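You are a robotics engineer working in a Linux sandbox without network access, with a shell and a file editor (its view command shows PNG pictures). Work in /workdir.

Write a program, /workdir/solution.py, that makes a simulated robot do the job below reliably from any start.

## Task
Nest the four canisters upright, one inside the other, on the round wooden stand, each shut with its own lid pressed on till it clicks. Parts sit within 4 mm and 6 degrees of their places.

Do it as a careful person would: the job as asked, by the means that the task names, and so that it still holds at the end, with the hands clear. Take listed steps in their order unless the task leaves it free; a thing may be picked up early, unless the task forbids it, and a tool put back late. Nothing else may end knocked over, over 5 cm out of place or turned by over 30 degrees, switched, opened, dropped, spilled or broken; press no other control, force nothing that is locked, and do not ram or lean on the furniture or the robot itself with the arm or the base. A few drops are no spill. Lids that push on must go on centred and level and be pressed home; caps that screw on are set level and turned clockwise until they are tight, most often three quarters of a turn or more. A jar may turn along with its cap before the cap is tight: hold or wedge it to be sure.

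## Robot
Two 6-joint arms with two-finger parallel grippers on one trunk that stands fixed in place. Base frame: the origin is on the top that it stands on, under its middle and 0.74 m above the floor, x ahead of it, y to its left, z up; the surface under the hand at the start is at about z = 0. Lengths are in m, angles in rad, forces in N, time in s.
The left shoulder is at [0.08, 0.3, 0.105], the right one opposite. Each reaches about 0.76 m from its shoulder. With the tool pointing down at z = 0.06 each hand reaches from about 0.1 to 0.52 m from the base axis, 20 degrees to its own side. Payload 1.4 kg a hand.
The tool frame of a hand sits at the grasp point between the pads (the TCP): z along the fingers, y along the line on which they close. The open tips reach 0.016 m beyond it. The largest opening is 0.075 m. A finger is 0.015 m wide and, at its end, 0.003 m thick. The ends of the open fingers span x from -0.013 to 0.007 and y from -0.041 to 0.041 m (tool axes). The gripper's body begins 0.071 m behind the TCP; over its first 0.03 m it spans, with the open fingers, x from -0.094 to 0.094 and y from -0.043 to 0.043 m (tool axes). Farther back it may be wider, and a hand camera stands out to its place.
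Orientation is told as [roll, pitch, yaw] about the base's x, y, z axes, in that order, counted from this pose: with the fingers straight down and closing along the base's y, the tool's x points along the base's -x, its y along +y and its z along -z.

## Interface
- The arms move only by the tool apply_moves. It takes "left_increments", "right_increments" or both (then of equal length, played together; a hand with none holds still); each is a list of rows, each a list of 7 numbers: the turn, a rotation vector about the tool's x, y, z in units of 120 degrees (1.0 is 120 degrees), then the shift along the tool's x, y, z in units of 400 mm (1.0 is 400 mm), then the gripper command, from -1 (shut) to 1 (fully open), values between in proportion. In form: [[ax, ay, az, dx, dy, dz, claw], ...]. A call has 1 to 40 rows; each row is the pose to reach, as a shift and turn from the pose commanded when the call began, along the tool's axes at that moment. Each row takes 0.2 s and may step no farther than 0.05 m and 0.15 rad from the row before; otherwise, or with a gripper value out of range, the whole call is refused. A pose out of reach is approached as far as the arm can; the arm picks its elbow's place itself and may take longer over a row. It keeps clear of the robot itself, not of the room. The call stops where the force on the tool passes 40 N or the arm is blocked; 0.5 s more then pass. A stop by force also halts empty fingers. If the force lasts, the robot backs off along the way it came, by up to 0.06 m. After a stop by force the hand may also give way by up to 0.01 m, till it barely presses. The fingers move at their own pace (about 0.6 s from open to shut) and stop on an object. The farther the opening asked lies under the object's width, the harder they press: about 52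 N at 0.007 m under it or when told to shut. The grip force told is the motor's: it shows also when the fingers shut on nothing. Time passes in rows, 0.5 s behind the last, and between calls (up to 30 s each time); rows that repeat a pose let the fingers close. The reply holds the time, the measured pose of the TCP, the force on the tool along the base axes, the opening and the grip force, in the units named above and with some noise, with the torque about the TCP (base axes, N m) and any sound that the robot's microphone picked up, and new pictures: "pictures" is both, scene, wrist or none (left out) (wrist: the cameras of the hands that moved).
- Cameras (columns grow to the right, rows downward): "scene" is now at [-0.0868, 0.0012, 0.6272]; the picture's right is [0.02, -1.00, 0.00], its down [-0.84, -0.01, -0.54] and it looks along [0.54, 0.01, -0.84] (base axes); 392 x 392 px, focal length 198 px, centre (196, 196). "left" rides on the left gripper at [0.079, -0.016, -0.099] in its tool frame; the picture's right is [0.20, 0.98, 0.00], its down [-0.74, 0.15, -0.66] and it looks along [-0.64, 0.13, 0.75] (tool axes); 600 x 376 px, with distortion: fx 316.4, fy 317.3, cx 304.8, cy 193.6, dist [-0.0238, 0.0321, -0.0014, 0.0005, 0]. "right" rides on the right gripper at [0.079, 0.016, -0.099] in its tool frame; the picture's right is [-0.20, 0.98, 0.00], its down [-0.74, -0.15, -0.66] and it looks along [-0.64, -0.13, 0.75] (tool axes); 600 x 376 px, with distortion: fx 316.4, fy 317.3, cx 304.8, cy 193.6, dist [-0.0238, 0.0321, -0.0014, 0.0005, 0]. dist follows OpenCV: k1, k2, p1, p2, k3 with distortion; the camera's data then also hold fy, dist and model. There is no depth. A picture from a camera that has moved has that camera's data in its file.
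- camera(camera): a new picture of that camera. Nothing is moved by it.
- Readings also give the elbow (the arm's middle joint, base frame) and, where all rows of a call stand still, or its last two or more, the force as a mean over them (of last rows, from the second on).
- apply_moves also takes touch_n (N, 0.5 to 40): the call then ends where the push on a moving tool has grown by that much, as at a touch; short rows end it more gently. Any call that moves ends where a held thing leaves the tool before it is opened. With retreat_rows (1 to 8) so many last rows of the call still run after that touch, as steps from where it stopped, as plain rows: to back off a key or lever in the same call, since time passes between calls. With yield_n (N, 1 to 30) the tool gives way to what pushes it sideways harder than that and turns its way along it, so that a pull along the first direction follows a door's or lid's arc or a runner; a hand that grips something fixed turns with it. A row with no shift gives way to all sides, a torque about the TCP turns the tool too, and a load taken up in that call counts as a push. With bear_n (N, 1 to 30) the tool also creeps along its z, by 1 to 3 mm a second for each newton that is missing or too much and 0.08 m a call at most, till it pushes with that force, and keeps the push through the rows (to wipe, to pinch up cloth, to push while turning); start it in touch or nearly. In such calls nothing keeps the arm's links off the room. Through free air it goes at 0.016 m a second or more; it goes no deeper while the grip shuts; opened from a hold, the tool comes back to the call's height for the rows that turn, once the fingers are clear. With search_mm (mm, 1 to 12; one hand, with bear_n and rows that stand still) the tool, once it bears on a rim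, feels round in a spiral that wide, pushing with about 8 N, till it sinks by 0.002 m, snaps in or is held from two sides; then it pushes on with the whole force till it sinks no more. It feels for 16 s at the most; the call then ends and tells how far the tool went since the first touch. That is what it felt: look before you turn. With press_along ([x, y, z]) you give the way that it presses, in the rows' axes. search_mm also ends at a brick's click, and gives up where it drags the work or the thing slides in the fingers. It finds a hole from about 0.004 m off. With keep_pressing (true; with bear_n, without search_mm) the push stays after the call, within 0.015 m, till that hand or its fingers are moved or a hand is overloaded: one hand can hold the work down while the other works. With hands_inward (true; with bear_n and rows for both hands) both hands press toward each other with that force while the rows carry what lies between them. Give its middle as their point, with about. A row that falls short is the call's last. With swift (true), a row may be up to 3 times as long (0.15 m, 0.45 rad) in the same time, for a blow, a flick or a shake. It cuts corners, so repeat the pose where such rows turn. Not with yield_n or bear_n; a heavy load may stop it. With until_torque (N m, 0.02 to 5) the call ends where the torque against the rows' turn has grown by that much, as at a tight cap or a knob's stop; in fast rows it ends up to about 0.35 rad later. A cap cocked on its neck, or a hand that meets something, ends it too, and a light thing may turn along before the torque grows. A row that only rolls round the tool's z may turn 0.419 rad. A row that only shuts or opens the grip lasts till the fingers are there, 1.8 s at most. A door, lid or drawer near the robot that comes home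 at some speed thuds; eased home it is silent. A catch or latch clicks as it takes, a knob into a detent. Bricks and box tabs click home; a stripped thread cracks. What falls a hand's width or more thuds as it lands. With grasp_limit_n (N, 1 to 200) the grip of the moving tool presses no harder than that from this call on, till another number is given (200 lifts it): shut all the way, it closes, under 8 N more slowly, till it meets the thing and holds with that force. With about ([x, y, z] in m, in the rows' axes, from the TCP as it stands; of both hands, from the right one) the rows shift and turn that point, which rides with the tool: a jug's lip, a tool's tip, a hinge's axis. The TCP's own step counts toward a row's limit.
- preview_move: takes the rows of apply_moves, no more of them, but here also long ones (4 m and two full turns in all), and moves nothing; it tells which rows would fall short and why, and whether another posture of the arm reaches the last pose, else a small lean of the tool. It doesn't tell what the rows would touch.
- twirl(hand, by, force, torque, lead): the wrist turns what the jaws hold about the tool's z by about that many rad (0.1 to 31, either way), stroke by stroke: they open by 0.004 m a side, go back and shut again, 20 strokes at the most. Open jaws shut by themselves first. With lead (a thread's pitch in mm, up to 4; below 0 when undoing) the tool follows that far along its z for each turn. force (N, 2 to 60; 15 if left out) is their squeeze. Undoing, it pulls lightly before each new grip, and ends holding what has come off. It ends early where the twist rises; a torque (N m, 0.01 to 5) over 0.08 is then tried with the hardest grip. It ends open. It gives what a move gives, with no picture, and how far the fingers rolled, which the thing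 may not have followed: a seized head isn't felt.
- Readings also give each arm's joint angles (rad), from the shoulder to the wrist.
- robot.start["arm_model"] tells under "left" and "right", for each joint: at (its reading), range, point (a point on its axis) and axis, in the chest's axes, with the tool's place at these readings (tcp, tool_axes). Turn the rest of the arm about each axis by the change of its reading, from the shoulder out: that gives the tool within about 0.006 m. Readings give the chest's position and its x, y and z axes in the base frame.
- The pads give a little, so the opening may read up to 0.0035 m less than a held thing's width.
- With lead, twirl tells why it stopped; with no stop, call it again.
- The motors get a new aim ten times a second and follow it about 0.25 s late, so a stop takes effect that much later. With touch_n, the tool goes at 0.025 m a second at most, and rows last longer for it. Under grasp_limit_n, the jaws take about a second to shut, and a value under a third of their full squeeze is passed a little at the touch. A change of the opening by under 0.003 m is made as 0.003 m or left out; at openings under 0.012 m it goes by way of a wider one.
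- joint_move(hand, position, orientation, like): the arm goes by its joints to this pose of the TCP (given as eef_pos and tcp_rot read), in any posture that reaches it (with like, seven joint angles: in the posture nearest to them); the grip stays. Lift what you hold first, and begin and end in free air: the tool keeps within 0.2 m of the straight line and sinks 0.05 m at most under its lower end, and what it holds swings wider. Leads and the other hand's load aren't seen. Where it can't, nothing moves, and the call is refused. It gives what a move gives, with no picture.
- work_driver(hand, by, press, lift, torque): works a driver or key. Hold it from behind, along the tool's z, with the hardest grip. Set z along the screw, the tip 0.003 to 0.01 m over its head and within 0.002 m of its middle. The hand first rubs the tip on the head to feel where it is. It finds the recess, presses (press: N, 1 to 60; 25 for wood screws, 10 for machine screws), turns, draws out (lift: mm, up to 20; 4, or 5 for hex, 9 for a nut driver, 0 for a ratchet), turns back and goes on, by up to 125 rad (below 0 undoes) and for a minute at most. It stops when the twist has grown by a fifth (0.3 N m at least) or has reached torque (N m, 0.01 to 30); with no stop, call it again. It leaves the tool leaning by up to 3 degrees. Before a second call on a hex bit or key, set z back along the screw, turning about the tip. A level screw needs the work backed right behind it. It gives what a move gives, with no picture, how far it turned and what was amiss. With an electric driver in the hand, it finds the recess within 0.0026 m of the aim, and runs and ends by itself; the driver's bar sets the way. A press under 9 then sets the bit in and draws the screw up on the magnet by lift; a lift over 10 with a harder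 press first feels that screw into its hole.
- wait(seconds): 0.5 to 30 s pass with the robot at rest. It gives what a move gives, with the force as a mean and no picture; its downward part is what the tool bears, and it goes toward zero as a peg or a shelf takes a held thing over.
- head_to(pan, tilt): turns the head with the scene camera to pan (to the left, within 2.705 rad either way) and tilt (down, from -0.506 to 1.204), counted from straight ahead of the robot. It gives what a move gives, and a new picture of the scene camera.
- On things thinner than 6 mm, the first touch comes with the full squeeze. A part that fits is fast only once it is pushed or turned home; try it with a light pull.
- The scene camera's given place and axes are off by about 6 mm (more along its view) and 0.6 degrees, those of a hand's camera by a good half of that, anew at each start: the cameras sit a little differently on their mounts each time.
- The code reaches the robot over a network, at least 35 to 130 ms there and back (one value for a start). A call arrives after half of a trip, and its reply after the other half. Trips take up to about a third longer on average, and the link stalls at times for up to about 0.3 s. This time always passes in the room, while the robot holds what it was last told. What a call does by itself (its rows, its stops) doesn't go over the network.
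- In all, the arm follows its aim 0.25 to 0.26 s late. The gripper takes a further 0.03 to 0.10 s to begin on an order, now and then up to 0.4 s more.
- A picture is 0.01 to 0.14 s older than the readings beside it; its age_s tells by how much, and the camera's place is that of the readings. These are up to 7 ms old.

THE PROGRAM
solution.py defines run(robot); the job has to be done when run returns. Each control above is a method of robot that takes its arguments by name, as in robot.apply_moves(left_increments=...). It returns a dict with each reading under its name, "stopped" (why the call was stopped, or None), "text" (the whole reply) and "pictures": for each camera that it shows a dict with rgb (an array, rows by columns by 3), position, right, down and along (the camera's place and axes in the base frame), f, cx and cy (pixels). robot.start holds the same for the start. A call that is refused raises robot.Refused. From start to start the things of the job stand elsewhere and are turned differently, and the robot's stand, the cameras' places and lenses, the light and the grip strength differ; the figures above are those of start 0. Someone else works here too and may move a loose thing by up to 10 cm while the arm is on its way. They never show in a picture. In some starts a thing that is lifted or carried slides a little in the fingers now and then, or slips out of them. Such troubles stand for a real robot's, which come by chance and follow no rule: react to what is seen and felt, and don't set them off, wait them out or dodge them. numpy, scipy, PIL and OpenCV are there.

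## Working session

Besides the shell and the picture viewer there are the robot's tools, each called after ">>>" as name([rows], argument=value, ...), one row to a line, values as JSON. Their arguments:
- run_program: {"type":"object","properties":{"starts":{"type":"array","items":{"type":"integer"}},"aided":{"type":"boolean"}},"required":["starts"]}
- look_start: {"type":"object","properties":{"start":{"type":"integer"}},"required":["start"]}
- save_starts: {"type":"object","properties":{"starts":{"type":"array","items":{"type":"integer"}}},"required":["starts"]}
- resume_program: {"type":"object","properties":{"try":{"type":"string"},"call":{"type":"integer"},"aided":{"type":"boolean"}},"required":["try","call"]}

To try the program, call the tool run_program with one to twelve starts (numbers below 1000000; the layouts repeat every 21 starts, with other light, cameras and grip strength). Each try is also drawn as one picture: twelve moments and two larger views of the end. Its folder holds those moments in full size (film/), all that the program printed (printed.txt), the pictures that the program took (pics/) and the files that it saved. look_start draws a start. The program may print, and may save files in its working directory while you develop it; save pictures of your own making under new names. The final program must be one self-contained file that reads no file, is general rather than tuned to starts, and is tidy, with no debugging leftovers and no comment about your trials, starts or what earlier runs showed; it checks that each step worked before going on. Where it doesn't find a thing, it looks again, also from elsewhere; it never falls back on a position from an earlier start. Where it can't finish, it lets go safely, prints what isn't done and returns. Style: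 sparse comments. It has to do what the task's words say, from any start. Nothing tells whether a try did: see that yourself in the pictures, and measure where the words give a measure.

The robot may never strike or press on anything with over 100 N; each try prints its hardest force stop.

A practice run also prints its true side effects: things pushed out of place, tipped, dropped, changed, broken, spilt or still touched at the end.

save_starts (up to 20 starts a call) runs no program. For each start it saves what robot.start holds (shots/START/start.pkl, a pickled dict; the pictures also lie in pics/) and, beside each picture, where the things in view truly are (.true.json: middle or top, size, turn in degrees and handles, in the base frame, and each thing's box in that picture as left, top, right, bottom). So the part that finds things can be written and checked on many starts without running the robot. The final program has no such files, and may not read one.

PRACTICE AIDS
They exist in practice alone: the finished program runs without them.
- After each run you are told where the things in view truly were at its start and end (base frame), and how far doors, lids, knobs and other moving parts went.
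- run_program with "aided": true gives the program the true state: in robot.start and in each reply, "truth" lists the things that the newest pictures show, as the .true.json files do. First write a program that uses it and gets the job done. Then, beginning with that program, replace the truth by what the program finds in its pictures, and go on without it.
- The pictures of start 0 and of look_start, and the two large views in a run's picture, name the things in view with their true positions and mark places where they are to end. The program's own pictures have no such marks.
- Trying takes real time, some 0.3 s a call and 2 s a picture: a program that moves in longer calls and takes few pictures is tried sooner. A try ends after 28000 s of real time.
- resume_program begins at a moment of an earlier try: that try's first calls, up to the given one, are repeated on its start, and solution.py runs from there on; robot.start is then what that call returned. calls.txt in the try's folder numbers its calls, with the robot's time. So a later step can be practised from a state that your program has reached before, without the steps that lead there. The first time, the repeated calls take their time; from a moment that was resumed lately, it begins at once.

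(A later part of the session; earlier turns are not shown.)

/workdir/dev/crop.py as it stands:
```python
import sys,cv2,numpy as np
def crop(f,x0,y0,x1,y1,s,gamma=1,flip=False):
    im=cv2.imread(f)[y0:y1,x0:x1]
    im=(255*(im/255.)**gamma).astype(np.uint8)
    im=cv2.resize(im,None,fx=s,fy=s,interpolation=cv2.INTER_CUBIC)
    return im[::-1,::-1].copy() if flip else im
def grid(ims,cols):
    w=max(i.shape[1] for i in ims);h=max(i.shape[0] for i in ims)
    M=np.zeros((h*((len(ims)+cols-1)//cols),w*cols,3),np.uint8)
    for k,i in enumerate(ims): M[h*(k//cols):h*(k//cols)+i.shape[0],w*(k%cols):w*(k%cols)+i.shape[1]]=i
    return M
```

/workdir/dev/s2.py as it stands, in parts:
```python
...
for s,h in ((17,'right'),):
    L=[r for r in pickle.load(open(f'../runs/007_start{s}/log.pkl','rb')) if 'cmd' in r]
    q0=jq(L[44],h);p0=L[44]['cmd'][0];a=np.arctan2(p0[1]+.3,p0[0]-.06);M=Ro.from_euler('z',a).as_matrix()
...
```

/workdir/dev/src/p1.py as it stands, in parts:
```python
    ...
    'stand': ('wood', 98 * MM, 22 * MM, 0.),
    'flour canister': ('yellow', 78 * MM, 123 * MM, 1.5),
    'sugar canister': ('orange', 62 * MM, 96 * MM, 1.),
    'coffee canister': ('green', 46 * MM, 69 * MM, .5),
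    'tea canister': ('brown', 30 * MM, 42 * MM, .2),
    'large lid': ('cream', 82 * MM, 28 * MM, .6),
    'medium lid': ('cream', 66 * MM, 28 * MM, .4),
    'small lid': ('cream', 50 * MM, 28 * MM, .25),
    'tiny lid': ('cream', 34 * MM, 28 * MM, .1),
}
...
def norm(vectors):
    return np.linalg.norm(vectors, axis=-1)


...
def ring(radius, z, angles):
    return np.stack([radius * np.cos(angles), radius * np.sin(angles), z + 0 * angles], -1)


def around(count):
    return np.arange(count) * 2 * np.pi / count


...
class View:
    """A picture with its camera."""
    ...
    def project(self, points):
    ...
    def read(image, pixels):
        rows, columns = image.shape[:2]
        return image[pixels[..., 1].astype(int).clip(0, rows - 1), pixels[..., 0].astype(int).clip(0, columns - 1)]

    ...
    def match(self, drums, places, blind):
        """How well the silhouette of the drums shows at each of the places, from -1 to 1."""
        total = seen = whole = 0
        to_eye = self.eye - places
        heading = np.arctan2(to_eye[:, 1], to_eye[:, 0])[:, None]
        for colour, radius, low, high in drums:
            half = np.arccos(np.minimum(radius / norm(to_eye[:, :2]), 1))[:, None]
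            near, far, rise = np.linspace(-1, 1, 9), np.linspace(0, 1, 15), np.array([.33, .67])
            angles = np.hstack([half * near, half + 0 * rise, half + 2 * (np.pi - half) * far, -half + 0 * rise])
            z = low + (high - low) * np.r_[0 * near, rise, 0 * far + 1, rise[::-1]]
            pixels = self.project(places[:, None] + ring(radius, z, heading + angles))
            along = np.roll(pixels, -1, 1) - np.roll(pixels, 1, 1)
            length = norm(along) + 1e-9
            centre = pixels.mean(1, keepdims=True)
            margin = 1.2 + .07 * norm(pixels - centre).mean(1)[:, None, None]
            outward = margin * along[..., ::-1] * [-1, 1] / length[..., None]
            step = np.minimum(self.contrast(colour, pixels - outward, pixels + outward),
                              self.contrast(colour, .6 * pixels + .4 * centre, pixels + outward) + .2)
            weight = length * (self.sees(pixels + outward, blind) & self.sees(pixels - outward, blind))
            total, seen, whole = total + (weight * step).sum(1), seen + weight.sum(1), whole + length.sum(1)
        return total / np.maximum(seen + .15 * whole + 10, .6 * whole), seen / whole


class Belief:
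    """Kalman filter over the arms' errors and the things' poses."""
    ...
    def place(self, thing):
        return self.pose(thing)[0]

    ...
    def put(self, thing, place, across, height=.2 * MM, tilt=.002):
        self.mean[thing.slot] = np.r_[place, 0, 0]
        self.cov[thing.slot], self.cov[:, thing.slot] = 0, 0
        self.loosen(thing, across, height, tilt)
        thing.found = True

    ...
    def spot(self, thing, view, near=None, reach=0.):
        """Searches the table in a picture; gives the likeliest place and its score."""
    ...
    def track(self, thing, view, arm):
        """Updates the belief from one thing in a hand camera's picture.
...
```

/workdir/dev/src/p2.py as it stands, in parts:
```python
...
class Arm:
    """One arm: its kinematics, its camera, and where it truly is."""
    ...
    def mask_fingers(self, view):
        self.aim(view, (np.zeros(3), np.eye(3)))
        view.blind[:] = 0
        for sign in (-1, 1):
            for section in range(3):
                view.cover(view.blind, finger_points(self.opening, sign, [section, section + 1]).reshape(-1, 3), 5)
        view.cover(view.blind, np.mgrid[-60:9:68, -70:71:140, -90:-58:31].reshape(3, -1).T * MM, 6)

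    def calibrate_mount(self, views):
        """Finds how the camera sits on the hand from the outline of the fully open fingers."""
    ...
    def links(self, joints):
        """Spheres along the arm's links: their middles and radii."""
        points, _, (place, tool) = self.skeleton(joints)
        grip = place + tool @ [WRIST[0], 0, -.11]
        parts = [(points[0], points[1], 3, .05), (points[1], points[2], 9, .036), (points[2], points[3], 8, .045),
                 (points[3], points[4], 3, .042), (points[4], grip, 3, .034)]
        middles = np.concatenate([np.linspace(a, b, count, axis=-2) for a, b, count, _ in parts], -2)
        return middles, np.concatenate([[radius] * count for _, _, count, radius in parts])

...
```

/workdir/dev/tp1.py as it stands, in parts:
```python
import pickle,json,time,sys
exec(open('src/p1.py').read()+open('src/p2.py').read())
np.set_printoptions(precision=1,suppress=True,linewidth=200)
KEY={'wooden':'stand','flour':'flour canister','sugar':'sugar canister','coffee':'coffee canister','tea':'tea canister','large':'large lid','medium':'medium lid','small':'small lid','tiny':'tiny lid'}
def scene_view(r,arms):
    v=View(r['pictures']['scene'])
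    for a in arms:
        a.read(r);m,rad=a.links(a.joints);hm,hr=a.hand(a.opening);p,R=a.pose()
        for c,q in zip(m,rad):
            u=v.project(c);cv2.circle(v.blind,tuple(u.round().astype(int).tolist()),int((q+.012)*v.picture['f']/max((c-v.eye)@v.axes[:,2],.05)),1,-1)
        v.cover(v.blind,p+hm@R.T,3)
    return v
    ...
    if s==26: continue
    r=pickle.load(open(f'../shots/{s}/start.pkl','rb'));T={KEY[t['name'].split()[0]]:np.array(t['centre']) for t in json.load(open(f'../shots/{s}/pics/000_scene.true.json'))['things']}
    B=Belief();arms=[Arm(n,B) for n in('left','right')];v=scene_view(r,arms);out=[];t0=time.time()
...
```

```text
[   8.2  441.3 1326.  1393.2 1563.6    8.2] [   9.  442. 1326. 1393. 1564.    9.] [-0.  0. -0.] 5.551115123125783e-16
[   7.9  457.1 1283.8 1426.7 1563.6    7.9] [   7.  457. 1283. 1428. 1564.    7.] [ 0.  0. -0.] 2.220446049250313e-16
0 flo 0.76/7  sug 0.68/2  cof 0.78/9  sta 0.83/6  lar 0.82/7  med 0.79/0  sma 0.53/731! tin 0.62/10  tea 0.18/29! 1.8s
1 flo 0.82/2  sug 0.76/4  cof 0.74/5  sta 0.84/3  lar 0.84/5  med 0.82/9  sma 0.62/6  tin 0.48/260! tea 0.69/7  1.8s
2 flo 0.78/16  sug 0.67/5  cof 0.76/3  sta 0.80/8  lar 0.83/4  med 0.82/9  sma 0.68/10  tin 0.68/4  tea 0.12/15  1.6s
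3 flo 0.79/20  sug 0.81/25! cof 0.79/20  sta 0.84/11  lar 0.84/10  med 0.82/6  sma 0.49/873! tin 0.54/338! tea 0.76/14  1.9s
4 flo 0.55/11  sug 0.59/10  cof 0.79/11  sta 0.84/8  lar 0.81/15  med 0.82/10  sma 0.79/14  tin 0.81/9  tea 0.21/732! 1.8s
5 flo 0.78/22  sug 0.66/16  cof 0.76/17  sta 0.82/10  lar 0.83/15  med 0.81/10  sma 0.77/19  tin 0.69/18  tea 0.59/13  1.6s
6 flo 0.73/12  sug 0.65/4  cof 0.67/4  sta 0.75/8  lar 0.83/9  med 0.77/7  sma 0.75/5  tin 0.78/4  tea 0.11/1251! 1.9s
7 flo 0.69/14  sug 0.58/8  cof 0.72/10  sta 0.80/23  lar 0.82/12  med 0.82/27! sma 0.79/31! tin 0.69/10  tea 0.26/41! 1.8s
8 flo 0.81/12  sug 0.81/4  cof 0.81/4  sta 0.84/1  lar 0.84/7  med 0.83/7  sma 0.65/2  tin 0.81/3  tea 0.70/4  1.9s
9 flo 0.74/13  sug 0.80/8  cof 0.77/3  sta 0.84/5  lar 0.81/12  med 0.83/7  sma 0.82/15  tin 0.61/780! tea 0.71/12  1.7s
10 flo 0.74/13  sug 0.66/14  cof 0.73/11  sta 0.81/8  lar 0.77/13  med 0.82/9  sma 0.79/12  tin 0.63/15  tea 0.25/8  1.7s
11 flo 0.79/4  sug 0.63/5  cof 0.70/3  sta 0.81/5  lar 0.81/4  med 0.82/11  sma 0.80/6  tin 0.82/5  tea 0.69/9  1.8s
12 flo 0.79/7  sug 0.08/526! cof 0.01/472! sta 0.79/12  lar 0.77/8  med 0.84/12  sma 0.83/14  tin 0.80/7  tea 0.74/9  2.0s
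13 flo 0.72/6  sug 0.69/4  cof -1.00/777! sta 0.76/9  lar 0.77/10  med 0.82/12  sma 0.81/4  tin 0.73/11  tea 0.43/4  2.0s
14 flo 0.08/57! sug 0.68/15  cof 0.76/5  sta 0.83/4  lar 0.72/11  med 0.77/20  sma 0.69/23  tin 0.73/8  tea 0.10/371! 2.0s
15 flo 0.70/16  sug 0.71/7  cof 0.75/9  sta 0.83/10  lar 0.57/567! med 0.84/10  sma 0.83/12  tin 0.64/4  tea 0.70/19  1.8s
16 flo 0.80/16  sug 0.76/19  cof 0.76/14  sta 0.84/16  lar 0.84/15  med 0.82/15  sma 0.51/1247! tin 0.81/16  tea 0.61/24  1.7s
17 flo 0.78/18  sug 0.83/26! cof 0.78/27! sta 0.84/8  lar 0.80/20  med 0.56/16  sma 0.83/8  tin 0.77/30! tea 0.73/9  1.9s
18 flo 0.75/24  sug 0.03/613! cof 0.01/434! sta 0.70/16  lar 0.74/9  med 0.84/13  sma 0.57/580! tin 0.79/16  tea 0.72/19  1.8s
19 flo 0.79/20  sug 0.78/2  cof 0.80/4  sta 0.83/5  lar 0.75/6  med 0.83/8  sma 0.82/6  tin 0.50/945! tea 0.74/10  2.2s
20 flo 0.05/1032! sug 0.76/10  cof 0.81/7  sta 0.81/5  lar 0.83/13  med 0.68/9  sma 0.81/8  tin 0.80/7  tea 0.71/9  2.1s
21 flo 0.70/14  sug 0.65/18  cof 0.64/14  sta 0.83/15  lar 0.83/8  med 0.76/15  sma 0.51/717! tin 0.49/350! tea 0.23/1172! 2.2s
22 flo 0.84/15  sug 0.81/8  cof 0.76/8  sta 0.82/8  lar 0.83/4  med 0.82/9  sma 0.52/1109! tin 0.60/763! tea 0.72/10  2.0s
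23 flo 0.76/3  sug 0.65/3  cof 0.73/4  sta 0.82/6  lar 0.83/9  med 0.82/5  sma 0.68/8  tin 0.68/7  tea 0.13/1193! 1.7s
24 flo 0.79/17  sug 0.81/20  cof 0.77/15  sta 0.84/8  lar 0.84/13  med 0.83/6  sma 0.47/1156! tin 0.81/14  tea 0.76/11  1.7s
25 flo 0.47/23  sug 0.59/12  cof 0.82/18  sta 0.84/15  lar 0.78/23  med 0.82/19  sma 0.80/22  tin 0.76/15  tea 0.15/722! 1.9s
27 flo 0.79/19  sug 0.69/10  cof 0.80/3  sta 0.82/13  lar 0.84/3  med 0.78/9  sma 0.77/6  tin 0.79/2  tea 0.04/1161! 1.6s
28 flo 0.72/12  sug 0.63/16  cof 0.73/15  sta 0.80/7  lar 0.83/8  med 0.82/5  sma 0.80/11  tin 0.78/14  tea 0.29/5  1.8s
29 flo 0.79/8  sug 0.79/12  cof 0.80/14  sta 0.83/10  lar 0.84/7  med 0.83/1  sma 0.64/8  tin 0.81/13  tea 0.68/3  1.9s
30 flo 0.73/13  sug 0.77/5  cof 0.79/6  sta 0.83/10  lar 0.81/11  med 0.83/9  sma 0.82/11  tin 0.60/327! tea 0.68/8  2.0s
31 flo 0.74/6  sug 0.62/1  cof 0.65/7  sta 0.80/8  lar 0.83/12  med 0.82/13  sma 0.79/11  tin 0.77/8  tea 0.16/9  2.0s
32 flo 0.82/19  sug 0.63/15  cof 0.67/9  sta 0.81/9  lar 0.83/5  med 0.82/7  sma 0.80/11  tin 0.81/6  tea 0.67/14  1.9s
33 flo 0.74/17  sug 0.06/304! cof 0.00/368! sta 0.83/13  lar 0.76/4  med 0.84/12  sma 0.83/12  tin 0.76/8  tea 0.78/15  1.9s
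34 flo 0.70/1  sug 0.69/3  cof -1.00/777! sta 0.78/11  lar 0.76/4  med 0.82/8  sma 0.82/6  tin 0.70/3  tea 0.60/4  1.9s
35 flo 0.13/114! sug 0.70/9  cof 0.72/5  sta 0.84/7  lar 0.75/6  med 0.77/4  sma 0.67/9  tin 0.71/6  tea 0.09/1249! 2.0s
36 flo 0.71/9  sug 0.72/5  cof 0.74/13  sta 0.82/10  lar 0.60/565! med 0.83/7  sma 0.83/3  tin 0.69/5  tea 0.74/8  2.2s
37 flo 0.81/39! sug 0.76/41! cof 0.78/24  sta 0.84/18  lar 0.81/12  med 0.82/14  sma 0.57/1250! tin 0.80/16  tea 0.68/37! 1.9s
38 flo 0.78/26! sug 0.82/26! cof 0.75/19  sta 0.84/18  lar 0.79/15  med 0.58/11  sma 0.83/11  tin 0.73/15  tea 0.78/21  1.7s
39 flo 0.80/20  sug 0.06/461! cof -1.00/726! sta 0.69/12  lar 0.77/26! med 0.83/5  sma 0.50/10  tin 0.77/31! tea 0.78/7  1.8s
```

```bash
cd /workdir/dev; sed -i 's/JOINT_LOW = .*/JOINT_LOW = np.array([-2.2, -1.3, .27, -1.52, .06, -2.03])/; s/JOINT_HIGH = .*/JOINT_HIGH = np.array([2.2, 2., 3.03, 1.52, 3.08, 2.03])/' src/p1.py; cat > tp2.py <<'E'
from tp1 import *
ims=[]
for s in (0,1,3,9,15,16,18,19,21,22,30,37):
    r=pickle.load(open(f'../shots/{s}/start.pkl','rb'));T={KEY[t['name'].split()[0]]:np.array(t['centre']) for t in json.load(open(f'../shots/{s}/pics/000_scene.true.json'))['things']}
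    B=Belief();arms=[Arm(n,B) for n in('left','right')];v=scene_view(r,arms)
    im=r['pictures']['scene']['rgb'][:,:,::-1].copy();im[v.blind>0]=im[v.blind>0]//2+np.uint8([60,0,0])
    for t in [B.things[n] for n in ('flour canister','sugar canister','coffee canister','stand','large lid','medium lid','small lid','tiny lid','tea canister')]:
        p,sc=B.spot(t,v);e=norm((p-T[t.name])[:2])*1e3
        if sc>.35:
            B.put(t,p,.01)
            if e>45: cv2.polylines(im,[v.project(p+ring(t.radius,0,around(30))).astype(np.int32)],True,(0,0,255))
    ims.append(im)
from crop import grid
cv2.imwrite('m0.png',grid(ims[:12],4))
E
python3 tp2.py
```

```text
(no output)
```

View /workdir/dev/m0.png

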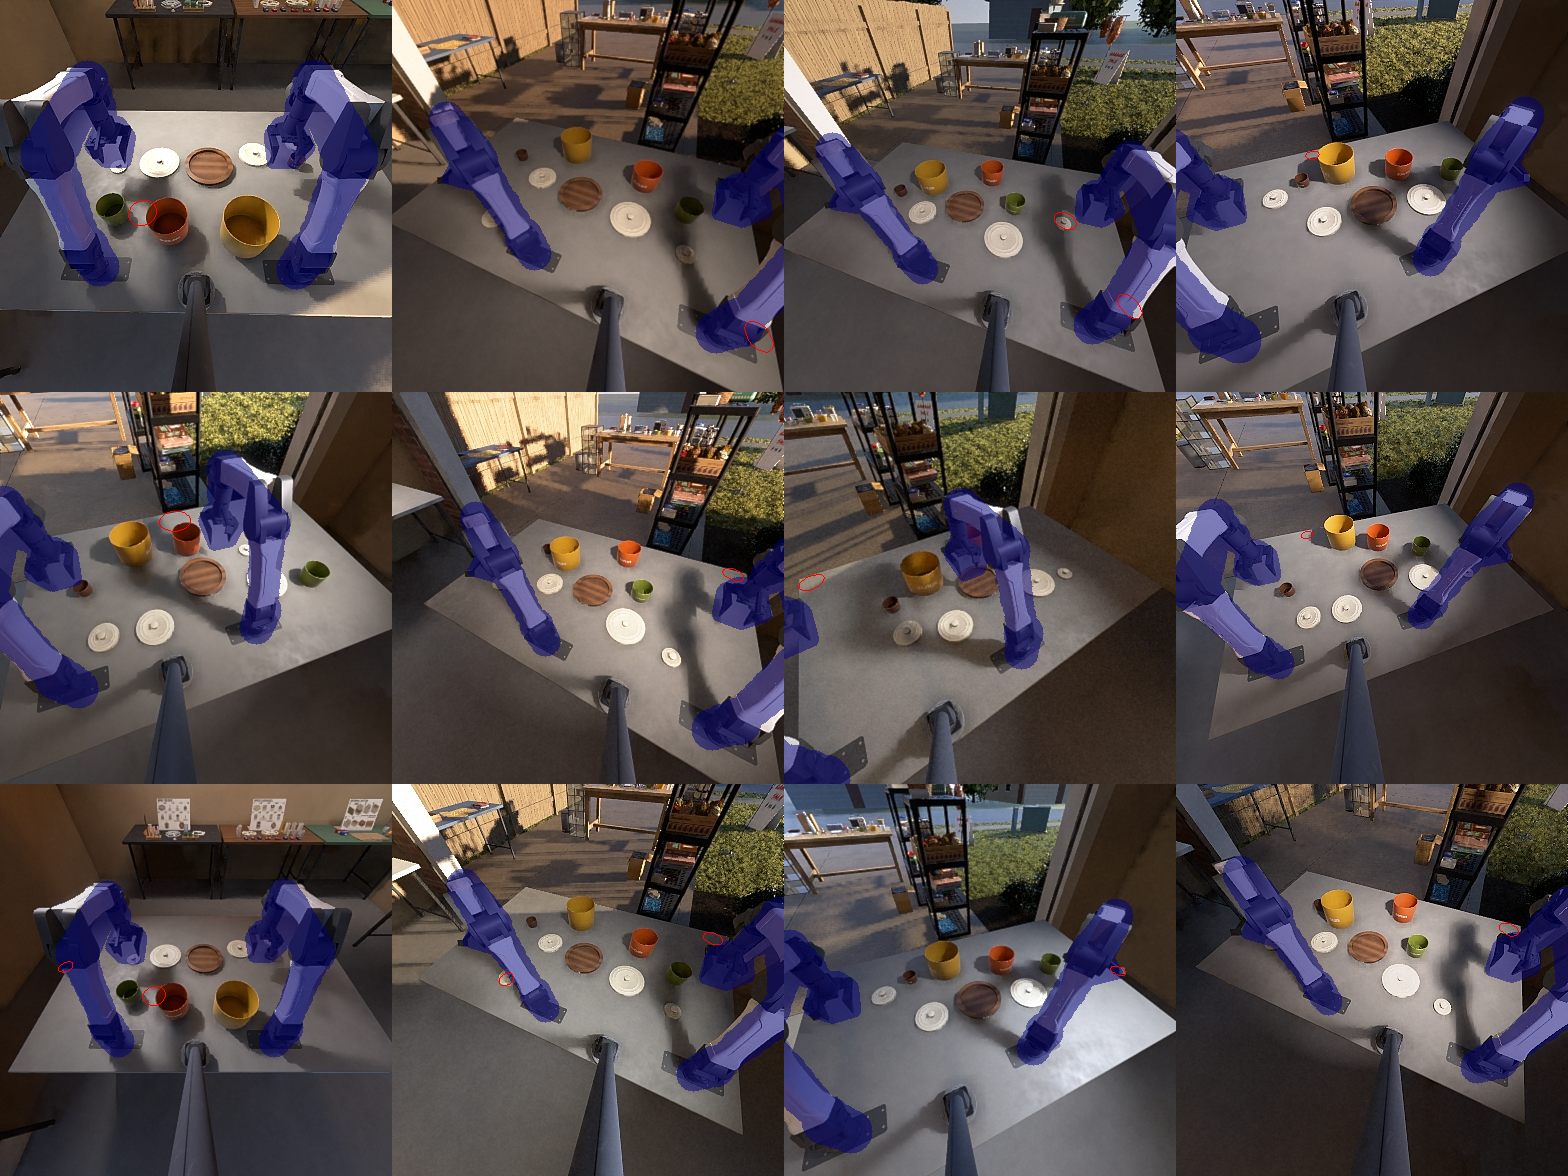

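```bash
cd /workdir/dev; python3 - <<'E'
s=open('src/p1.py').read()
s=s.replace("""            weight = length * (self.sees""","""            step = 2 * step - 1 if colour == 'cream' else step
            weight = length * (self.sees""")
open('src/p1.py','w').write(s)
s=open('src/p2.py').read()
s=s.replace("(points[2], points[3], 8, .045),","(points[2], points[3], 8, .05),")
open('src/p2.py','w').write(s)
E
python3 tp1.py | tail -39 | awk '{print}' | cut -c1-140 | head -40; cat > tp3.py <<'E'
from tp1 import *
for s,h in ((0,'right'),(3,'left'),(17,'right')):
    L=pickle.load(open(f'../runs/007_start{s}/log.pkl','rb'));T={KEY[t['name'].split()[0]]:np.array(t['centre'])*[1,1,0] for t in L[0]['truth']}
    B=Belief();a=Arm(h,B);rng=np.random.default_rng(1)
    for n,p in T.items(): B.put(B.things[n],p+np.r_[rng.normal(size=2)*.012,0],.015)
    P=[r for r in L if 'cmd' in r and h in r['pictures']];V=[View(r['pictures'][h]) for r in P]
    a.read(P[0]);a.calibrate_mount(V[:6]);print('mount',a.mount*1e3)
    fit0=B.fit;last={}
    def fit(t,*k):
        o=fit0(t,*k)
        if o and o[3]+.3*o[4]>last.get(t.name,(0,0,0,-9,0))[3]+.3*last.get(t.name,(0,0,0,-9,0))[4]: last[t.name]=o
        return o
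    B.fit=fit
    for r,v in list(zip(P,V))[:28]:
        a.read(r);a.mask_fingers(v);out=[];t0=time.time();last.clear()
        for t in B.present:
            o=B.track(t,v,a)
            if t.name in last: f=last[t.name];out.append('%s%s %.2f/%.2f d%.1f'%(t.name[:3],{True:'+',False:'-',None:'?'}[o],f[3],f[4],norm(f[0][:3])*1e3))
        print(' '.join(out),'%.1fs'%(time.time()-t0))
    E=np.array([B.place(B.things[n])[:2] for n in T]);G=np.array([p[:2] for p in T.values()]);ok=np.array([B.things[n].confirmed for n in T])
    e0,g0=E[ok].mean(0),G[ok].mean(0);z=((G[ok]-g0)@[1,1j]*np.conj((E[ok]-e0)@[1,1j])).sum();rot=z/abs(z)
    print('resid mm',abs((E[ok]-e0)@[1,1j]*rot-(G[ok]-g0)@[1,1j])*1e3,'shift',(e0-g0)*1e3);print(B.mean[a.slot][:-3]*1e3,B.mean[a.slot][-3:]*[100,1,1])
E
python3 tp3.py
```

```text
0 flo 0.76/7  sug 0.68/2  cof 0.78/9  sta 0.83/6  lar 0.80/7  med 0.79/0  sma 0.41/1075! tin 0.60/10  tea 0.18/29! 1.8s
1 flo 0.82/2  sug 0.76/4  cof 0.74/5  sta 0.84/3  lar 0.84/5  med 0.82/9  sma 0.56/6  tin 0.42/642! tea 0.69/7  1.8s
2 flo 0.78/16  sug 0.67/5  cof 0.76/3  sta 0.80/8  lar 0.83/4  med 0.82/9  sma 0.68/10  tin 0.68/5  tea 0.12/15  1.6s
3 flo 0.79/20  sug 0.81/25! cof 0.79/20  sta 0.84/11  lar 0.84/10  med 0.82/6  sma 0.38/1008! tin 0.79/19  tea 0.76/14  1.9s
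4 flo 0.55/11  sug 0.59/10  cof 0.79/11  sta 0.84/8  lar 0.79/15  med 0.82/10  sma 0.79/14  tin 0.81/9  tea 0.21/732! 1.7s
5 flo 0.78/22  sug 0.66/16  cof 0.76/17  sta 0.82/10  lar 0.83/15  med 0.81/10  sma 0.77/19  tin 0.65/18  tea 0.59/13  1.7s
6 flo 0.73/12  sug 0.65/4  cof 0.67/4  sta 0.75/8  lar 0.83/9  med 0.77/7  sma 0.75/5  tin 0.78/4  tea 0.11/1251! 1.9s
7 flo 0.69/14  sug 0.58/8  cof 0.72/10  sta 0.80/23  lar 0.80/12  med 0.82/27! sma 0.79/31! tin 0.58/10  tea 0.26/41! 1.9s
8 flo 0.81/12  sug 0.81/4  cof 0.81/4  sta 0.84/1  lar 0.84/7  med 0.83/7  sma 0.65/2  tin 0.81/3  tea 0.70/4  1.9s
9 flo 0.74/13  sug 0.80/8  cof 0.77/3  sta 0.84/5  lar 0.81/9  med 0.83/7  sma 0.82/15  tin 0.52/468! tea 0.71/12  1.9s
10 flo 0.74/13  sug 0.66/14  cof 0.73/11  sta 0.81/8  lar 0.70/13  med 0.82/9  sma 0.79/12  tin 0.47/15  tea 0.25/8  1.7s
11 flo 0.79/4  sug 0.63/5  cof 0.70/3  sta 0.81/5  lar 0.78/4  med 0.82/11  sma 0.80/6  tin 0.82/5  tea 0.69/9  1.7s
12 flo 0.79/7  sug 0.08/526! cof 0.01/472! sta 0.79/12  lar 0.77/8  med 0.84/12  sma 0.83/14  tin 0.80/7  tea 0.74/9  1.8s
13 flo 0.72/6  sug 0.68/4  cof -1.00/777! sta 0.76/9  lar 0.77/10  med 0.82/12  sma 0.80/4  tin 0.70/11  tea 0.43/4  1.8s
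14 flo 0.08/57! sug 0.68/15  cof 0.76/5  sta 0.83/4  lar 0.65/434! med 0.59/273! sma 0.55/458! tin 0.66/8  tea 0.10/371! 2.0s
15 flo 0.70/16  sug 0.71/7  cof 0.75/9  sta 0.83/10  lar 0.49/7  med 0.84/10  sma 0.83/12  tin 0.58/4  tea 0.70/19  1.8s
16 flo 0.80/16  sug 0.76/19  cof 0.76/14  sta 0.84/16  lar 0.84/15  med 0.82/15  sma 0.37/1112! tin 0.81/16  tea 0.61/24  1.7s
17 flo 0.78/18  sug 0.83/26! cof 0.78/27! sta 0.84/8  lar 0.79/16  med 0.29/829! sma 0.83/8  tin 0.77/30! tea 0.73/9  1.8s
18 flo 0.75/24  sug 0.03/613! cof 0.01/434! sta 0.69/19  lar 0.74/9  med 0.84/13  sma 0.31/580! tin 0.79/16  tea 0.72/19  1.6s
19 flo 0.79/20  sug 0.78/2  cof 0.80/4  sta 0.83/5  lar 0.75/6  med 0.83/8  sma 0.82/6  tin 0.41/1272! tea 0.74/10  2.1s
20 flo 0.05/1032! sug 0.76/10  cof 0.81/7  sta 0.81/5  lar 0.83/13  med 0.63/9  sma 0.81/8  tin 0.80/7  tea 0.70/9  1.9s
21 flo 0.70/14  sug 0.65/18  cof 0.64/14  sta 0.83/15  lar 0.83/8  med 0.76/15  sma 0.37/715! tin 0.35/837! tea 0.23/1172! 2.1s
22 flo 0.84/15  sug 0.81/8  cof 0.76/8  sta 0.82/8  lar 0.83/4  med 0.82/9  sma 0.56/1092! tin 0.51/763! tea 0.72/10  2.0s
23 flo 0.76/3  sug 0.65/3  cof 0.73/4  sta 0.82/6  lar 0.83/9  med 0.82/5  sma 0.68/8  tin 0.67/7  tea 0.10/1130! 1.7s
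24 flo 0.79/17  sug 0.81/20  cof 0.77/15  sta 0.84/8  lar 0.84/13  med 0.83/6  sma 0.41/714! tin 0.81/14  tea 0.76/11  1.7s
25 flo 0.47/23  sug 0.59/12  cof 0.82/18  sta 0.84/15  lar 0.72/23  med 0.82/19  sma 0.80/22  tin 0.72/15  tea 0.15/722! 1.9s
27 flo 0.79/19  sug 0.69/10  cof 0.80/3  sta 0.82/13  lar 0.84/3  med 0.78/9  sma 0.77/6  tin 0.78/2  tea 0.04/1161! 1.7s
28 flo 0.72/12  sug 0.63/16  cof 0.73/15  sta 0.80/7  lar 0.83/8  med 0.82/5  sma 0.79/11  tin 0.78/14  tea 0.29/5  1.8s
29 flo 0.79/8  sug 0.79/12  cof 0.80/14  sta 0.83/10  lar 0.84/7  med 0.83/1  sma 0.64/8  tin 0.81/13  tea 0.68/3  1.9s
30 flo 0.73/13  sug 0.77/5  cof 0.79/6  sta 0.83/10  lar 0.81/0  med 0.83/9  sma 0.82/11  tin 0.60/327! tea 0.68/8  1.8s
31 flo 0.74/6  sug 0.62/1  cof 0.65/7  sta 0.80/8  lar 0.83/12  med 0.82/13  sma 0.79/11  tin 0.75/8  tea 0.16/9  1.7s
32 flo 0.82/19  sug 0.63/15  cof 0.67/9  sta 0.81/9  lar 0.82/5  med 0.82/7  sma 0.80/11  tin 0.81/6  tea 0.67/14  1.7s
33 flo 0.74/17  sug 0.06/304! cof 0.00/368! sta 0.83/13  lar 0.75/4  med 0.84/12  sma 0.83/12  tin 0.73/8  tea 0.78/15  1.8s
34 flo 0.70/1  sug 0.69/3  cof -1.00/777! sta 0.78/11  lar 0.76/4  med 0.82/8  sma 0.82/4  tin 0.66/5  tea 0.60/4  1.8s
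35 flo 0.09/135! sug 0.70/9  cof 0.72/5  sta 0.84/7  lar 0.67/6  med 0.77/4  sma 0.67/9  tin 0.62/6  tea 0.09/1249! 1.9s
36 flo 0.71/9  sug 0.72/5  cof 0.74/13  sta 0.82/10  lar 0.52/443! med 0.83/7  sma 0.83/3  tin 0.69/5  tea 0.74/8  2.1s
37 flo 0.81/39! sug 0.76/41! cof 0.78/24  sta 0.84/18  lar 0.79/12  med 0.82/14  sma 0.51/1267! tin 0.80/16  tea 0.68/37! 2.0s
38 flo 0.78/26! sug 0.82/26! cof 0.75/19  sta 0.84/18  lar 0.76/15  med 0.32/11  sma 0.83/11  tin 0.67/15  tea 0.78/21  1.9s
39 flo 0.80/20  sug 0.06/461! cof -1.00/726! sta 0.67/11  lar 0.77/26! med 0.83/5  sma 0.39/795! tin 0.77/31! tea 0.78/7  1.8s
mount [ 3.5 -3.1 -1.6 -4.9  1.3 -2.4]
tea+ 0.65/0.59 d16.0 med+ 0.63/0.58 d11.5 0.1s
tea+ 0.68/0.68 d5.5 sma+ 0.61/0.70 d7.8 0.1s
tea+ 0.64/0.77 d5.5 sma+ 0.61/0.63 d3.4 0.1s
tea+ 0.66/0.71 d5.3 sma+ 0.60/0.71 d4.4 0.1s
tea+ 0.67/0.76 d2.4 med+ 0.57/0.22 d3.2 sma+ 0.58/0.64 d4.1 0.2s
tea+ 0.68/0.65 d1.8 med+ 0.64/0.59 d2.5 sma+ 0.63/0.75 d2.5 0.2s
tea+ 0.67/0.56 d3.5 med+ 0.66/0.92 d2.6 sma+ 0.62/0.70 d3.7 0.2s
tea+ 0.69/0.76 d4.6 med+ 0.63/0.50 d3.8 sma+ 0.60/0.80 d3.6 0.2s
sta+ 0.50/0.20 d16.5 flo+ 0.70/0.73 d22.5 tea+ 0.68/0.63 d4.7 med+ 0.67/0.45 d2.8 sma+ 0.45/0.80 d1.6 0.3s
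sta+ 0.54/0.60 d3.0 tea+ 0.59/0.59 d3.1 med+ 0.67/0.53 d1.7 sma+ 0.58/0.72 d3.0 0.2s
sta+ 0.53/0.61 d1.4 tea+ 0.64/0.57 d2.0 med+ 0.66/0.68 d2.4 sma+ 0.62/0.73 d1.7 0.2s
sta+ 0.52/0.58 d3.1 tea+ 0.61/0.72 d4.9 med+ 0.66/0.41 d2.7 sma+ 0.57/0.82 d3.9 0.2s
sta+ 0.49/0.59 d2.2 flo+ 0.68/0.90 d0.9 tea+ 0.66/0.76 d6.1 med+ 0.57/0.37 d1.5 sma+ 0.61/0.85 d0.7 0.3s
sta+ 0.56/0.48 d1.3 tea+ 0.63/0.68 d3.1 lar- 0.66/0.06 d15.2 med+ 0.67/0.56 d1.9 sma+ 0.56/0.88 d3.3 0.3s
sta+ 0.57/0.51 d1.6 lar+ 0.37/0.85 d18.5 med+ 0.63/0.67 d1.9 sma+ 0.39/0.74 d0.5 0.3s
sta+ 0.54/0.50 d0.5 flo+ 0.70/0.86 d1.2 tea+ 0.62/0.74 d1.4 lar- 0.67/0.04 d9.6 med+ 0.66/0.46 d1.8 sma+ 0.54/0.88 d3.6 0.4s
sta+ 0.60/0.33 d1.9 flo+ 0.64/0.93 d2.6 med+ 0.66/0.43 d1.9 0.2s
sta+ 0.54/0.52 d1.7 flo+ 0.72/0.86 d1.2 sug+ 0.71/0.59 d10.2 cof+ 0.75/0.80 d12.9 lar- 0.65/0.20 d7.9 med+ 0.62/0.56 d1.8 0.4s
sta+ 0.53/0.49 d1.2 sug+ 0.47/0.45 d0.2 cof+ 0.66/0.56 d0.9 lar+ 0.58/0.32 d7.3 med+ 0.50/0.47 d0.8 0.3s
sta+ 0.53/0.56 d1.3 flo+ 0.62/0.91 d0.3 sug+ 0.74/0.59 d1.8 cof+ 0.76/0.86 d7.1 lar+ 0.65/0.23 d2.5 med+ 0.62/0.45 d1.9 0.4s
sta+ 0.48/0.50 d1.3 flo+ 0.56/0.86 d1.8 med+ 0.52/0.25 d1.5 0.2s
sta+ 0.50/0.58 d1.6 flo+ 0.69/0.88 d0.8 sug+ 0.74/0.55 d1.0 lar- 0.63/0.16 d0.9 tin- 0.60/-0.05 d9.4 0.3s
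sta+ 0.50/0.50 d1.9 sug+ 0.62/0.49 d1.2 lar- 0.66/0.13 d1.4 tin- 0.61/0.01 d10.2 0.3s
sta+ 0.54/0.72 d2.1 flo+ 0.57/0.91 d1.1 sug+ 0.73/0.63 d1.0 lar- 0.64/0.12 d2.1 0.3s
sta+ 0.58/0.55 d4.4 flo+ 0.65/0.38 d2.3 lar? 0.69/-0.48 d1.2 med+ 0.65/0.68 d1.6 0.3s
sta+ 0.56/0.66 d2.3 flo+ 0.60/0.41 d0.9 tea+ 0.60/0.46 d1.6 med+ 0.66/0.55 d1.3 sma+ 0.42/0.78 d0.7 0.3s
sta+ 0.49/0.55 d2.1 tea? 0.57/0.66 d4.7 med+ 0.67/0.51 d2.3 sma+ 0.49/0.78 d2.0 0.2s
sta+ 0.47/0.54 d1.6 tea+ 0.65/0.73 d6.4 med+ 0.61/0.63 d3.1 sma+ 0.57/0.72 d4.4 0.2s
resid mm [ 0.9  3.1  3.5 10.1  9.1  2.1  1.9  5. ] shift [-1.3 -0.5]
[  1.8   1.5  -5.3  -6.9 -20.2 -10.   -0.5  -2.9  40.8  -6.6   8.    0.5   6.5   7.5  -2.8   0.8  -2.3   0.9  -0.    2.5   1.1   6.1  -2.8  -3.6  -4.7  -1.2  -0.1  -1.2   3.7  -2.3   1. ] [-0.4  0.6  1.8]
mount [ 2.4 -1.6  0.7 -6.3  0.8 -2.6]
sta+ 0.40/0.58 d27.5 flo+ 0.48/0.39 d23.7 tea+ 0.69/0.79 d20.9 med+ 0.60/0.94 d8.4 sma+ 0.54/0.90 d10.6 0.3s
flo+ 0.63/0.53 d5.5 tea+ 0.67/0.71 d5.2 sma+ 0.62/0.91 d1.9 0.2s
flo+ 0.55/0.48 d1.4 tea+ 0.66/0.63 d2.9 sma+ 0.58/0.83 d1.5 0.2s
flo+ 0.65/0.63 d5.3 tea+ 0.69/0.79 d7.0 med+ 0.65/0.88 d1.4 sma+ 0.53/0.89 d3.5 0.2s
sta+ 0.47/0.56 d2.8 flo+ 0.59/0.51 d5.5 tea+ 0.61/0.80 d2.5 med+ 0.60/0.94 d0.7 sma+ 0.52/0.86 d1.1 0.3s
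sta+ 0.50/0.83 d2.2 flo+ 0.69/0.53 d3.4 sug+ 0.56/0.76 d10.8 tea+ 0.62/0.71 d7.3 med+ 0.68/0.89 d1.1 0.3s
flo+ 0.60/0.52 d1.8 sug+ 0.58/0.76 d1.9 tea+ 0.58/0.53 d1.0 0.2s
sta+ 0.48/0.85 d2.5 flo+ 0.67/0.64 d1.7 sug+ 0.58/0.77 d2.2 tea+ 0.65/0.74 d8.4 med+ 0.64/0.90 d1.3 0.3s
sta+ 0.47/0.60 d0.7 flo+ 0.60/0.42 d1.5 cof+ 0.60/0.56 d13.1 tea+ 0.59/0.71 d2.3 lar+ 0.61/0.85 d6.1 med+ 0.59/0.93 d0.6 0.4s
sta+ 0.53/0.88 d0.9 flo+ 0.62/0.51 d2.4 sug+ 0.66/0.68 d3.3 cof+ 0.61/0.58 d1.5 0.3s
sta+ 0.48/0.83 d1.4 flo+ 0.66/0.54 d2.4 sug+ 0.64/0.64 d2.4 0.2s
sta+ 0.51/0.89 d1.0 flo+ 0.61/0.57 d2.0 sug+ 0.67/0.81 d3.1 cof+ 0.63/0.66 d2.0 med+ 0.62/0.86 d1.7 0.3s
sta+ 0.50/0.60 d2.0 flo+ 0.64/0.56 d1.4 lar+ 0.66/0.64 d1.9 med+ 0.51/0.89 d0.7 tin- 0.57/-0.03 d2.2 0.3s
sta+ 0.58/0.89 d1.0 sug+ 0.74/0.79 d1.3 cof+ 0.67/0.70 d2.4 lar+ 0.66/0.88 d1.3 tin- 0.55/0.08 d1.4 0.3s
sta+ 0.56/0.89 d4.1 sug+ 0.73/0.59 d3.0 cof+ 0.61/0.54 d2.0 0.2s
sta+ 0.55/0.88 d0.4 flo+ 0.64/0.61 d4.0 sug+ 0.68/0.79 d1.1 cof+ 0.70/0.83 d5.1 lar+ 0.65/0.89 d2.5 tin- 0.58/0.12 d1.6 0.4s
sta+ 0.37/0.78 d3.0 cof+ 0.72/0.89 d0.8 lar+ 0.67/0.57 d1.7 0.2s
sta? 0.55/0.73 d3.8 sug+ 0.65/0.74 d3.3 cof+ 0.69/0.80 d2.4 lar+ 0.68/0.93 d0.8 0.3s
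sug+ 0.69/0.59 d4.2 cof+ 0.68/0.65 d2.3 lar+ 0.65/0.88 d1.0 0.2s
sta? 0.52/0.72 d3.9 sug+ 0.65/0.73 d3.2 cof+ 0.72/0.89 d2.7 lar+ 0.66/0.93 d1.0 tin+ 0.51/0.32 d3.9 0.3s
sta? 0.39/0.65 d2.7 sug+ 0.68/0.72 d1.8 lar+ 0.67/0.55 d2.6 tin+ 0.62/0.26 d1.1 0.2s
cof+ 0.69/0.79 d1.1 lar+ 0.65/0.93 d1.8 tin+ 0.63/0.28 d0.5 0.2s
cof+ 0.67/0.66 d2.0 lar+ 0.64/0.90 d1.3 tin+ 0.62/0.33 d2.2 0.2s
cof+ 0.70/0.86 d3.1 lar+ 0.64/0.92 d1.5 tin+ 0.62/0.21 d1.9 0.2s
sta+ 0.53/0.83 d3.7 sug+ 0.68/0.41 d3.5 med+ 0.51/0.89 d3.1 sma+ 0.55/0.62 d1.3 0.2s
sta+ 0.54/0.78 d2.2 cof+ 0.48/0.59 d2.6 tea+ 0.58/0.63 d1.1 med+ 0.53/0.87 d1.4 0.2s
sta+ 0.60/0.88 d1.6 sug+ 0.73/0.69 d2.2 cof+ 0.58/0.79 d2.2 lar+ 0.67/0.85 d1.5 tin+ 0.55/0.21 d4.1 0.3s
sta+ 0.60/0.85 d1.1 sug+ 0.70/0.56 d1.3 cof+ 0.72/0.80 d2.3 lar+ 0.69/0.51 d1.9 tin? 0.56/-0.53 d3.4 0.3s
resid mm [ 1.3  3.6  6.9  5.6 11.   3.   2.4  4.5  7.5] shift [ 2.6 -0.2]
[ -5.2   1.6  -2.2   1.8  -7.5 -11.3 -12.8   5.6 -26.3   2.   40.1  10.7   2.    3.3  -2.5  -5.7  -3.5   1.6  -1.9   4.5  10.4  -0.2   4.    9.3   2.2  -0.1   0.    0.3  -1.   -3.5  -3. ] [-0.7  0.7  1.2]
mount [-0.   3.7  1.7 -2.5  2.6 -4.8]
sta+ 0.41/0.73 d17.2 cof+ 0.43/0.84 d60.3 lar+ 0.37/0.80 d20.6 tin+ 0.29/0.90 d36.4 0.2s
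sug+ 0.50/0.67 d10.2 cof+ 0.64/0.59 d26.8 lar+ 0.66/0.91 d12.6 tin+ 0.59/0.47 d21.0 0.2s
cof+ 0.55/0.61 d5.7 tin+ 0.56/0.55 d8.7 0.1s
sug+ 0.57/0.61 d6.9 cof+ 0.67/0.76 d2.5 lar+ 0.66/0.92 d3.4 tin+ 0.56/0.27 d1.8 0.2s
sta+ 0.31/0.67 d2.6 cof+ 0.71/0.79 d5.9 lar+ 0.68/0.73 d2.6 0.2s
sta+ 0.61/0.90 d3.5 sug+ 0.67/0.59 d5.7 cof+ 0.65/0.68 d1.6 lar+ 0.68/0.92 d2.7 tin+ 0.55/0.51 d1.7 0.3s
sug+ 0.53/0.62 d2.4 cof+ 0.60/0.50 d2.9 tin+ 0.52/0.54 d2.7 0.2s
sta+ 0.57/0.86 d5.0 sug+ 0.66/0.66 d2.0 cof+ 0.68/0.80 d3.7 lar+ 0.68/0.93 d2.1 tin+ 0.53/0.32 d3.9 0.3s
sta+ 0.49/0.61 d1.1 cof+ 0.66/0.57 d0.2 lar+ 0.66/0.68 d1.4 tin- 0.49/0.15 d2.1 0.2s
sta+ 0.58/0.90 d1.7 sug+ 0.74/0.73 d1.4 cof+ 0.66/0.67 d2.9 lar+ 0.64/0.89 d0.6 0.3s
sta+ 0.54/0.87 d4.1 sug+ 0.71/0.61 d1.1 cof+ 0.65/0.58 d1.0 0.2s
sta+ 0.56/0.88 d1.2 sug+ 0.69/0.78 d2.8 cof+ 0.67/0.78 d3.4 lar+ 0.64/0.89 d0.9 0.2s
sta+ 0.48/0.59 d1.7 cof+ 0.66/0.72 d4.0 lar+ 0.67/0.68 d1.1 med+ 0.65/0.88 d10.6 0.2s
sta+ 0.53/0.85 d1.7 flo+ 0.70/0.62 d43.5 sug+ 0.73/0.72 d1.5 tea+ 0.64/0.77 d29.9 0.3s
sta+ 0.50/0.84 d3.1 flo+ 0.61/0.48 d1.4 sug+ 0.68/0.54 d1.4 tea? 0.55/0.62 d8.5 0.2s
sta+ 0.48/0.85 d0.9 flo+ 0.69/0.64 d3.2 sug+ 0.69/0.76 d2.1 tea+ 0.69/0.78 d8.4 0.2s
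sta+ 0.39/0.59 d0.9 sug+ 0.69/0.74 d3.6 med+ 0.67/0.92 d1.9 sma+ 0.58/0.48 d10.8 0.2s
sta+ 0.48/0.73 d1.0 flo+ 0.60/0.67 d2.8 sug+ 0.64/0.79 d3.5 tea+ 0.70/0.81 d5.4 sma+ 0.51/0.84 d0.6 0.3s
flo+ 0.60/0.60 d2.0 tea+ 0.68/0.70 d2.4 0.1s
sta+ 0.47/0.72 d2.8 flo+ 0.61/0.69 d3.0 sug+ 0.66/0.78 d2.9 tea+ 0.68/0.87 d7.9 sma+ 0.55/0.86 d1.9 0.3s
sta+ 0.48/0.50 d1.5 med+ 0.69/0.93 d0.9 sma+ 0.56/0.63 d0.7 0.2s
flo+ 0.73/0.82 d2.5 tea+ 0.69/0.84 d8.6 sma+ 0.54/0.81 d0.9 0.2s
flo+ 0.68/0.61 d1.9 tea+ 0.63/0.72 d2.6 sma+ 0.57/0.89 d1.6 0.2s
flo+ 0.70/0.81 d0.2 tea+ 0.68/0.88 d10.1 sma+ 0.57/0.75 d0.8 0.2s
sta+ 0.49/0.93 d4.7 med+ 0.62/0.62 d2.4 sma? 0.47/0.13 d1.5 0.2s
sta+ 0.53/0.87 d0.7 sug+ 0.69/0.58 d1.9 0.1s
sta+ 0.55/0.75 d2.3 sug? 0.70/0.70 d4.8 cof+ 0.68/0.71 d5.5 lar+ 0.68/0.52 d2.0 tin+ 0.51/0.20 d3.6 0.3s
sta+ 0.58/0.71 d1.7 cof+ 0.63/0.85 d3.5 lar+ 0.65/0.25 d2.3 0.2s
resid mm [ 3.3  5.7  5.1  8.1 13.4  2.5  3.2  4.7  4.2] shift [-5.5  4.5]
[  7.6  -1.6  -5.6  -4.5 -24.2  17.6 -13.   -9.4  58.2 -11.2  19.7   7.6  -1.9  10.    2.7   1.   -4.2   3.7   0.8   7.4   3.   -2.4  -2.2 -10.2   0.   -1.7  -0.8   1.3  -2.3  -0.9   3.6] [-0.6 -0.4  0.7]
```

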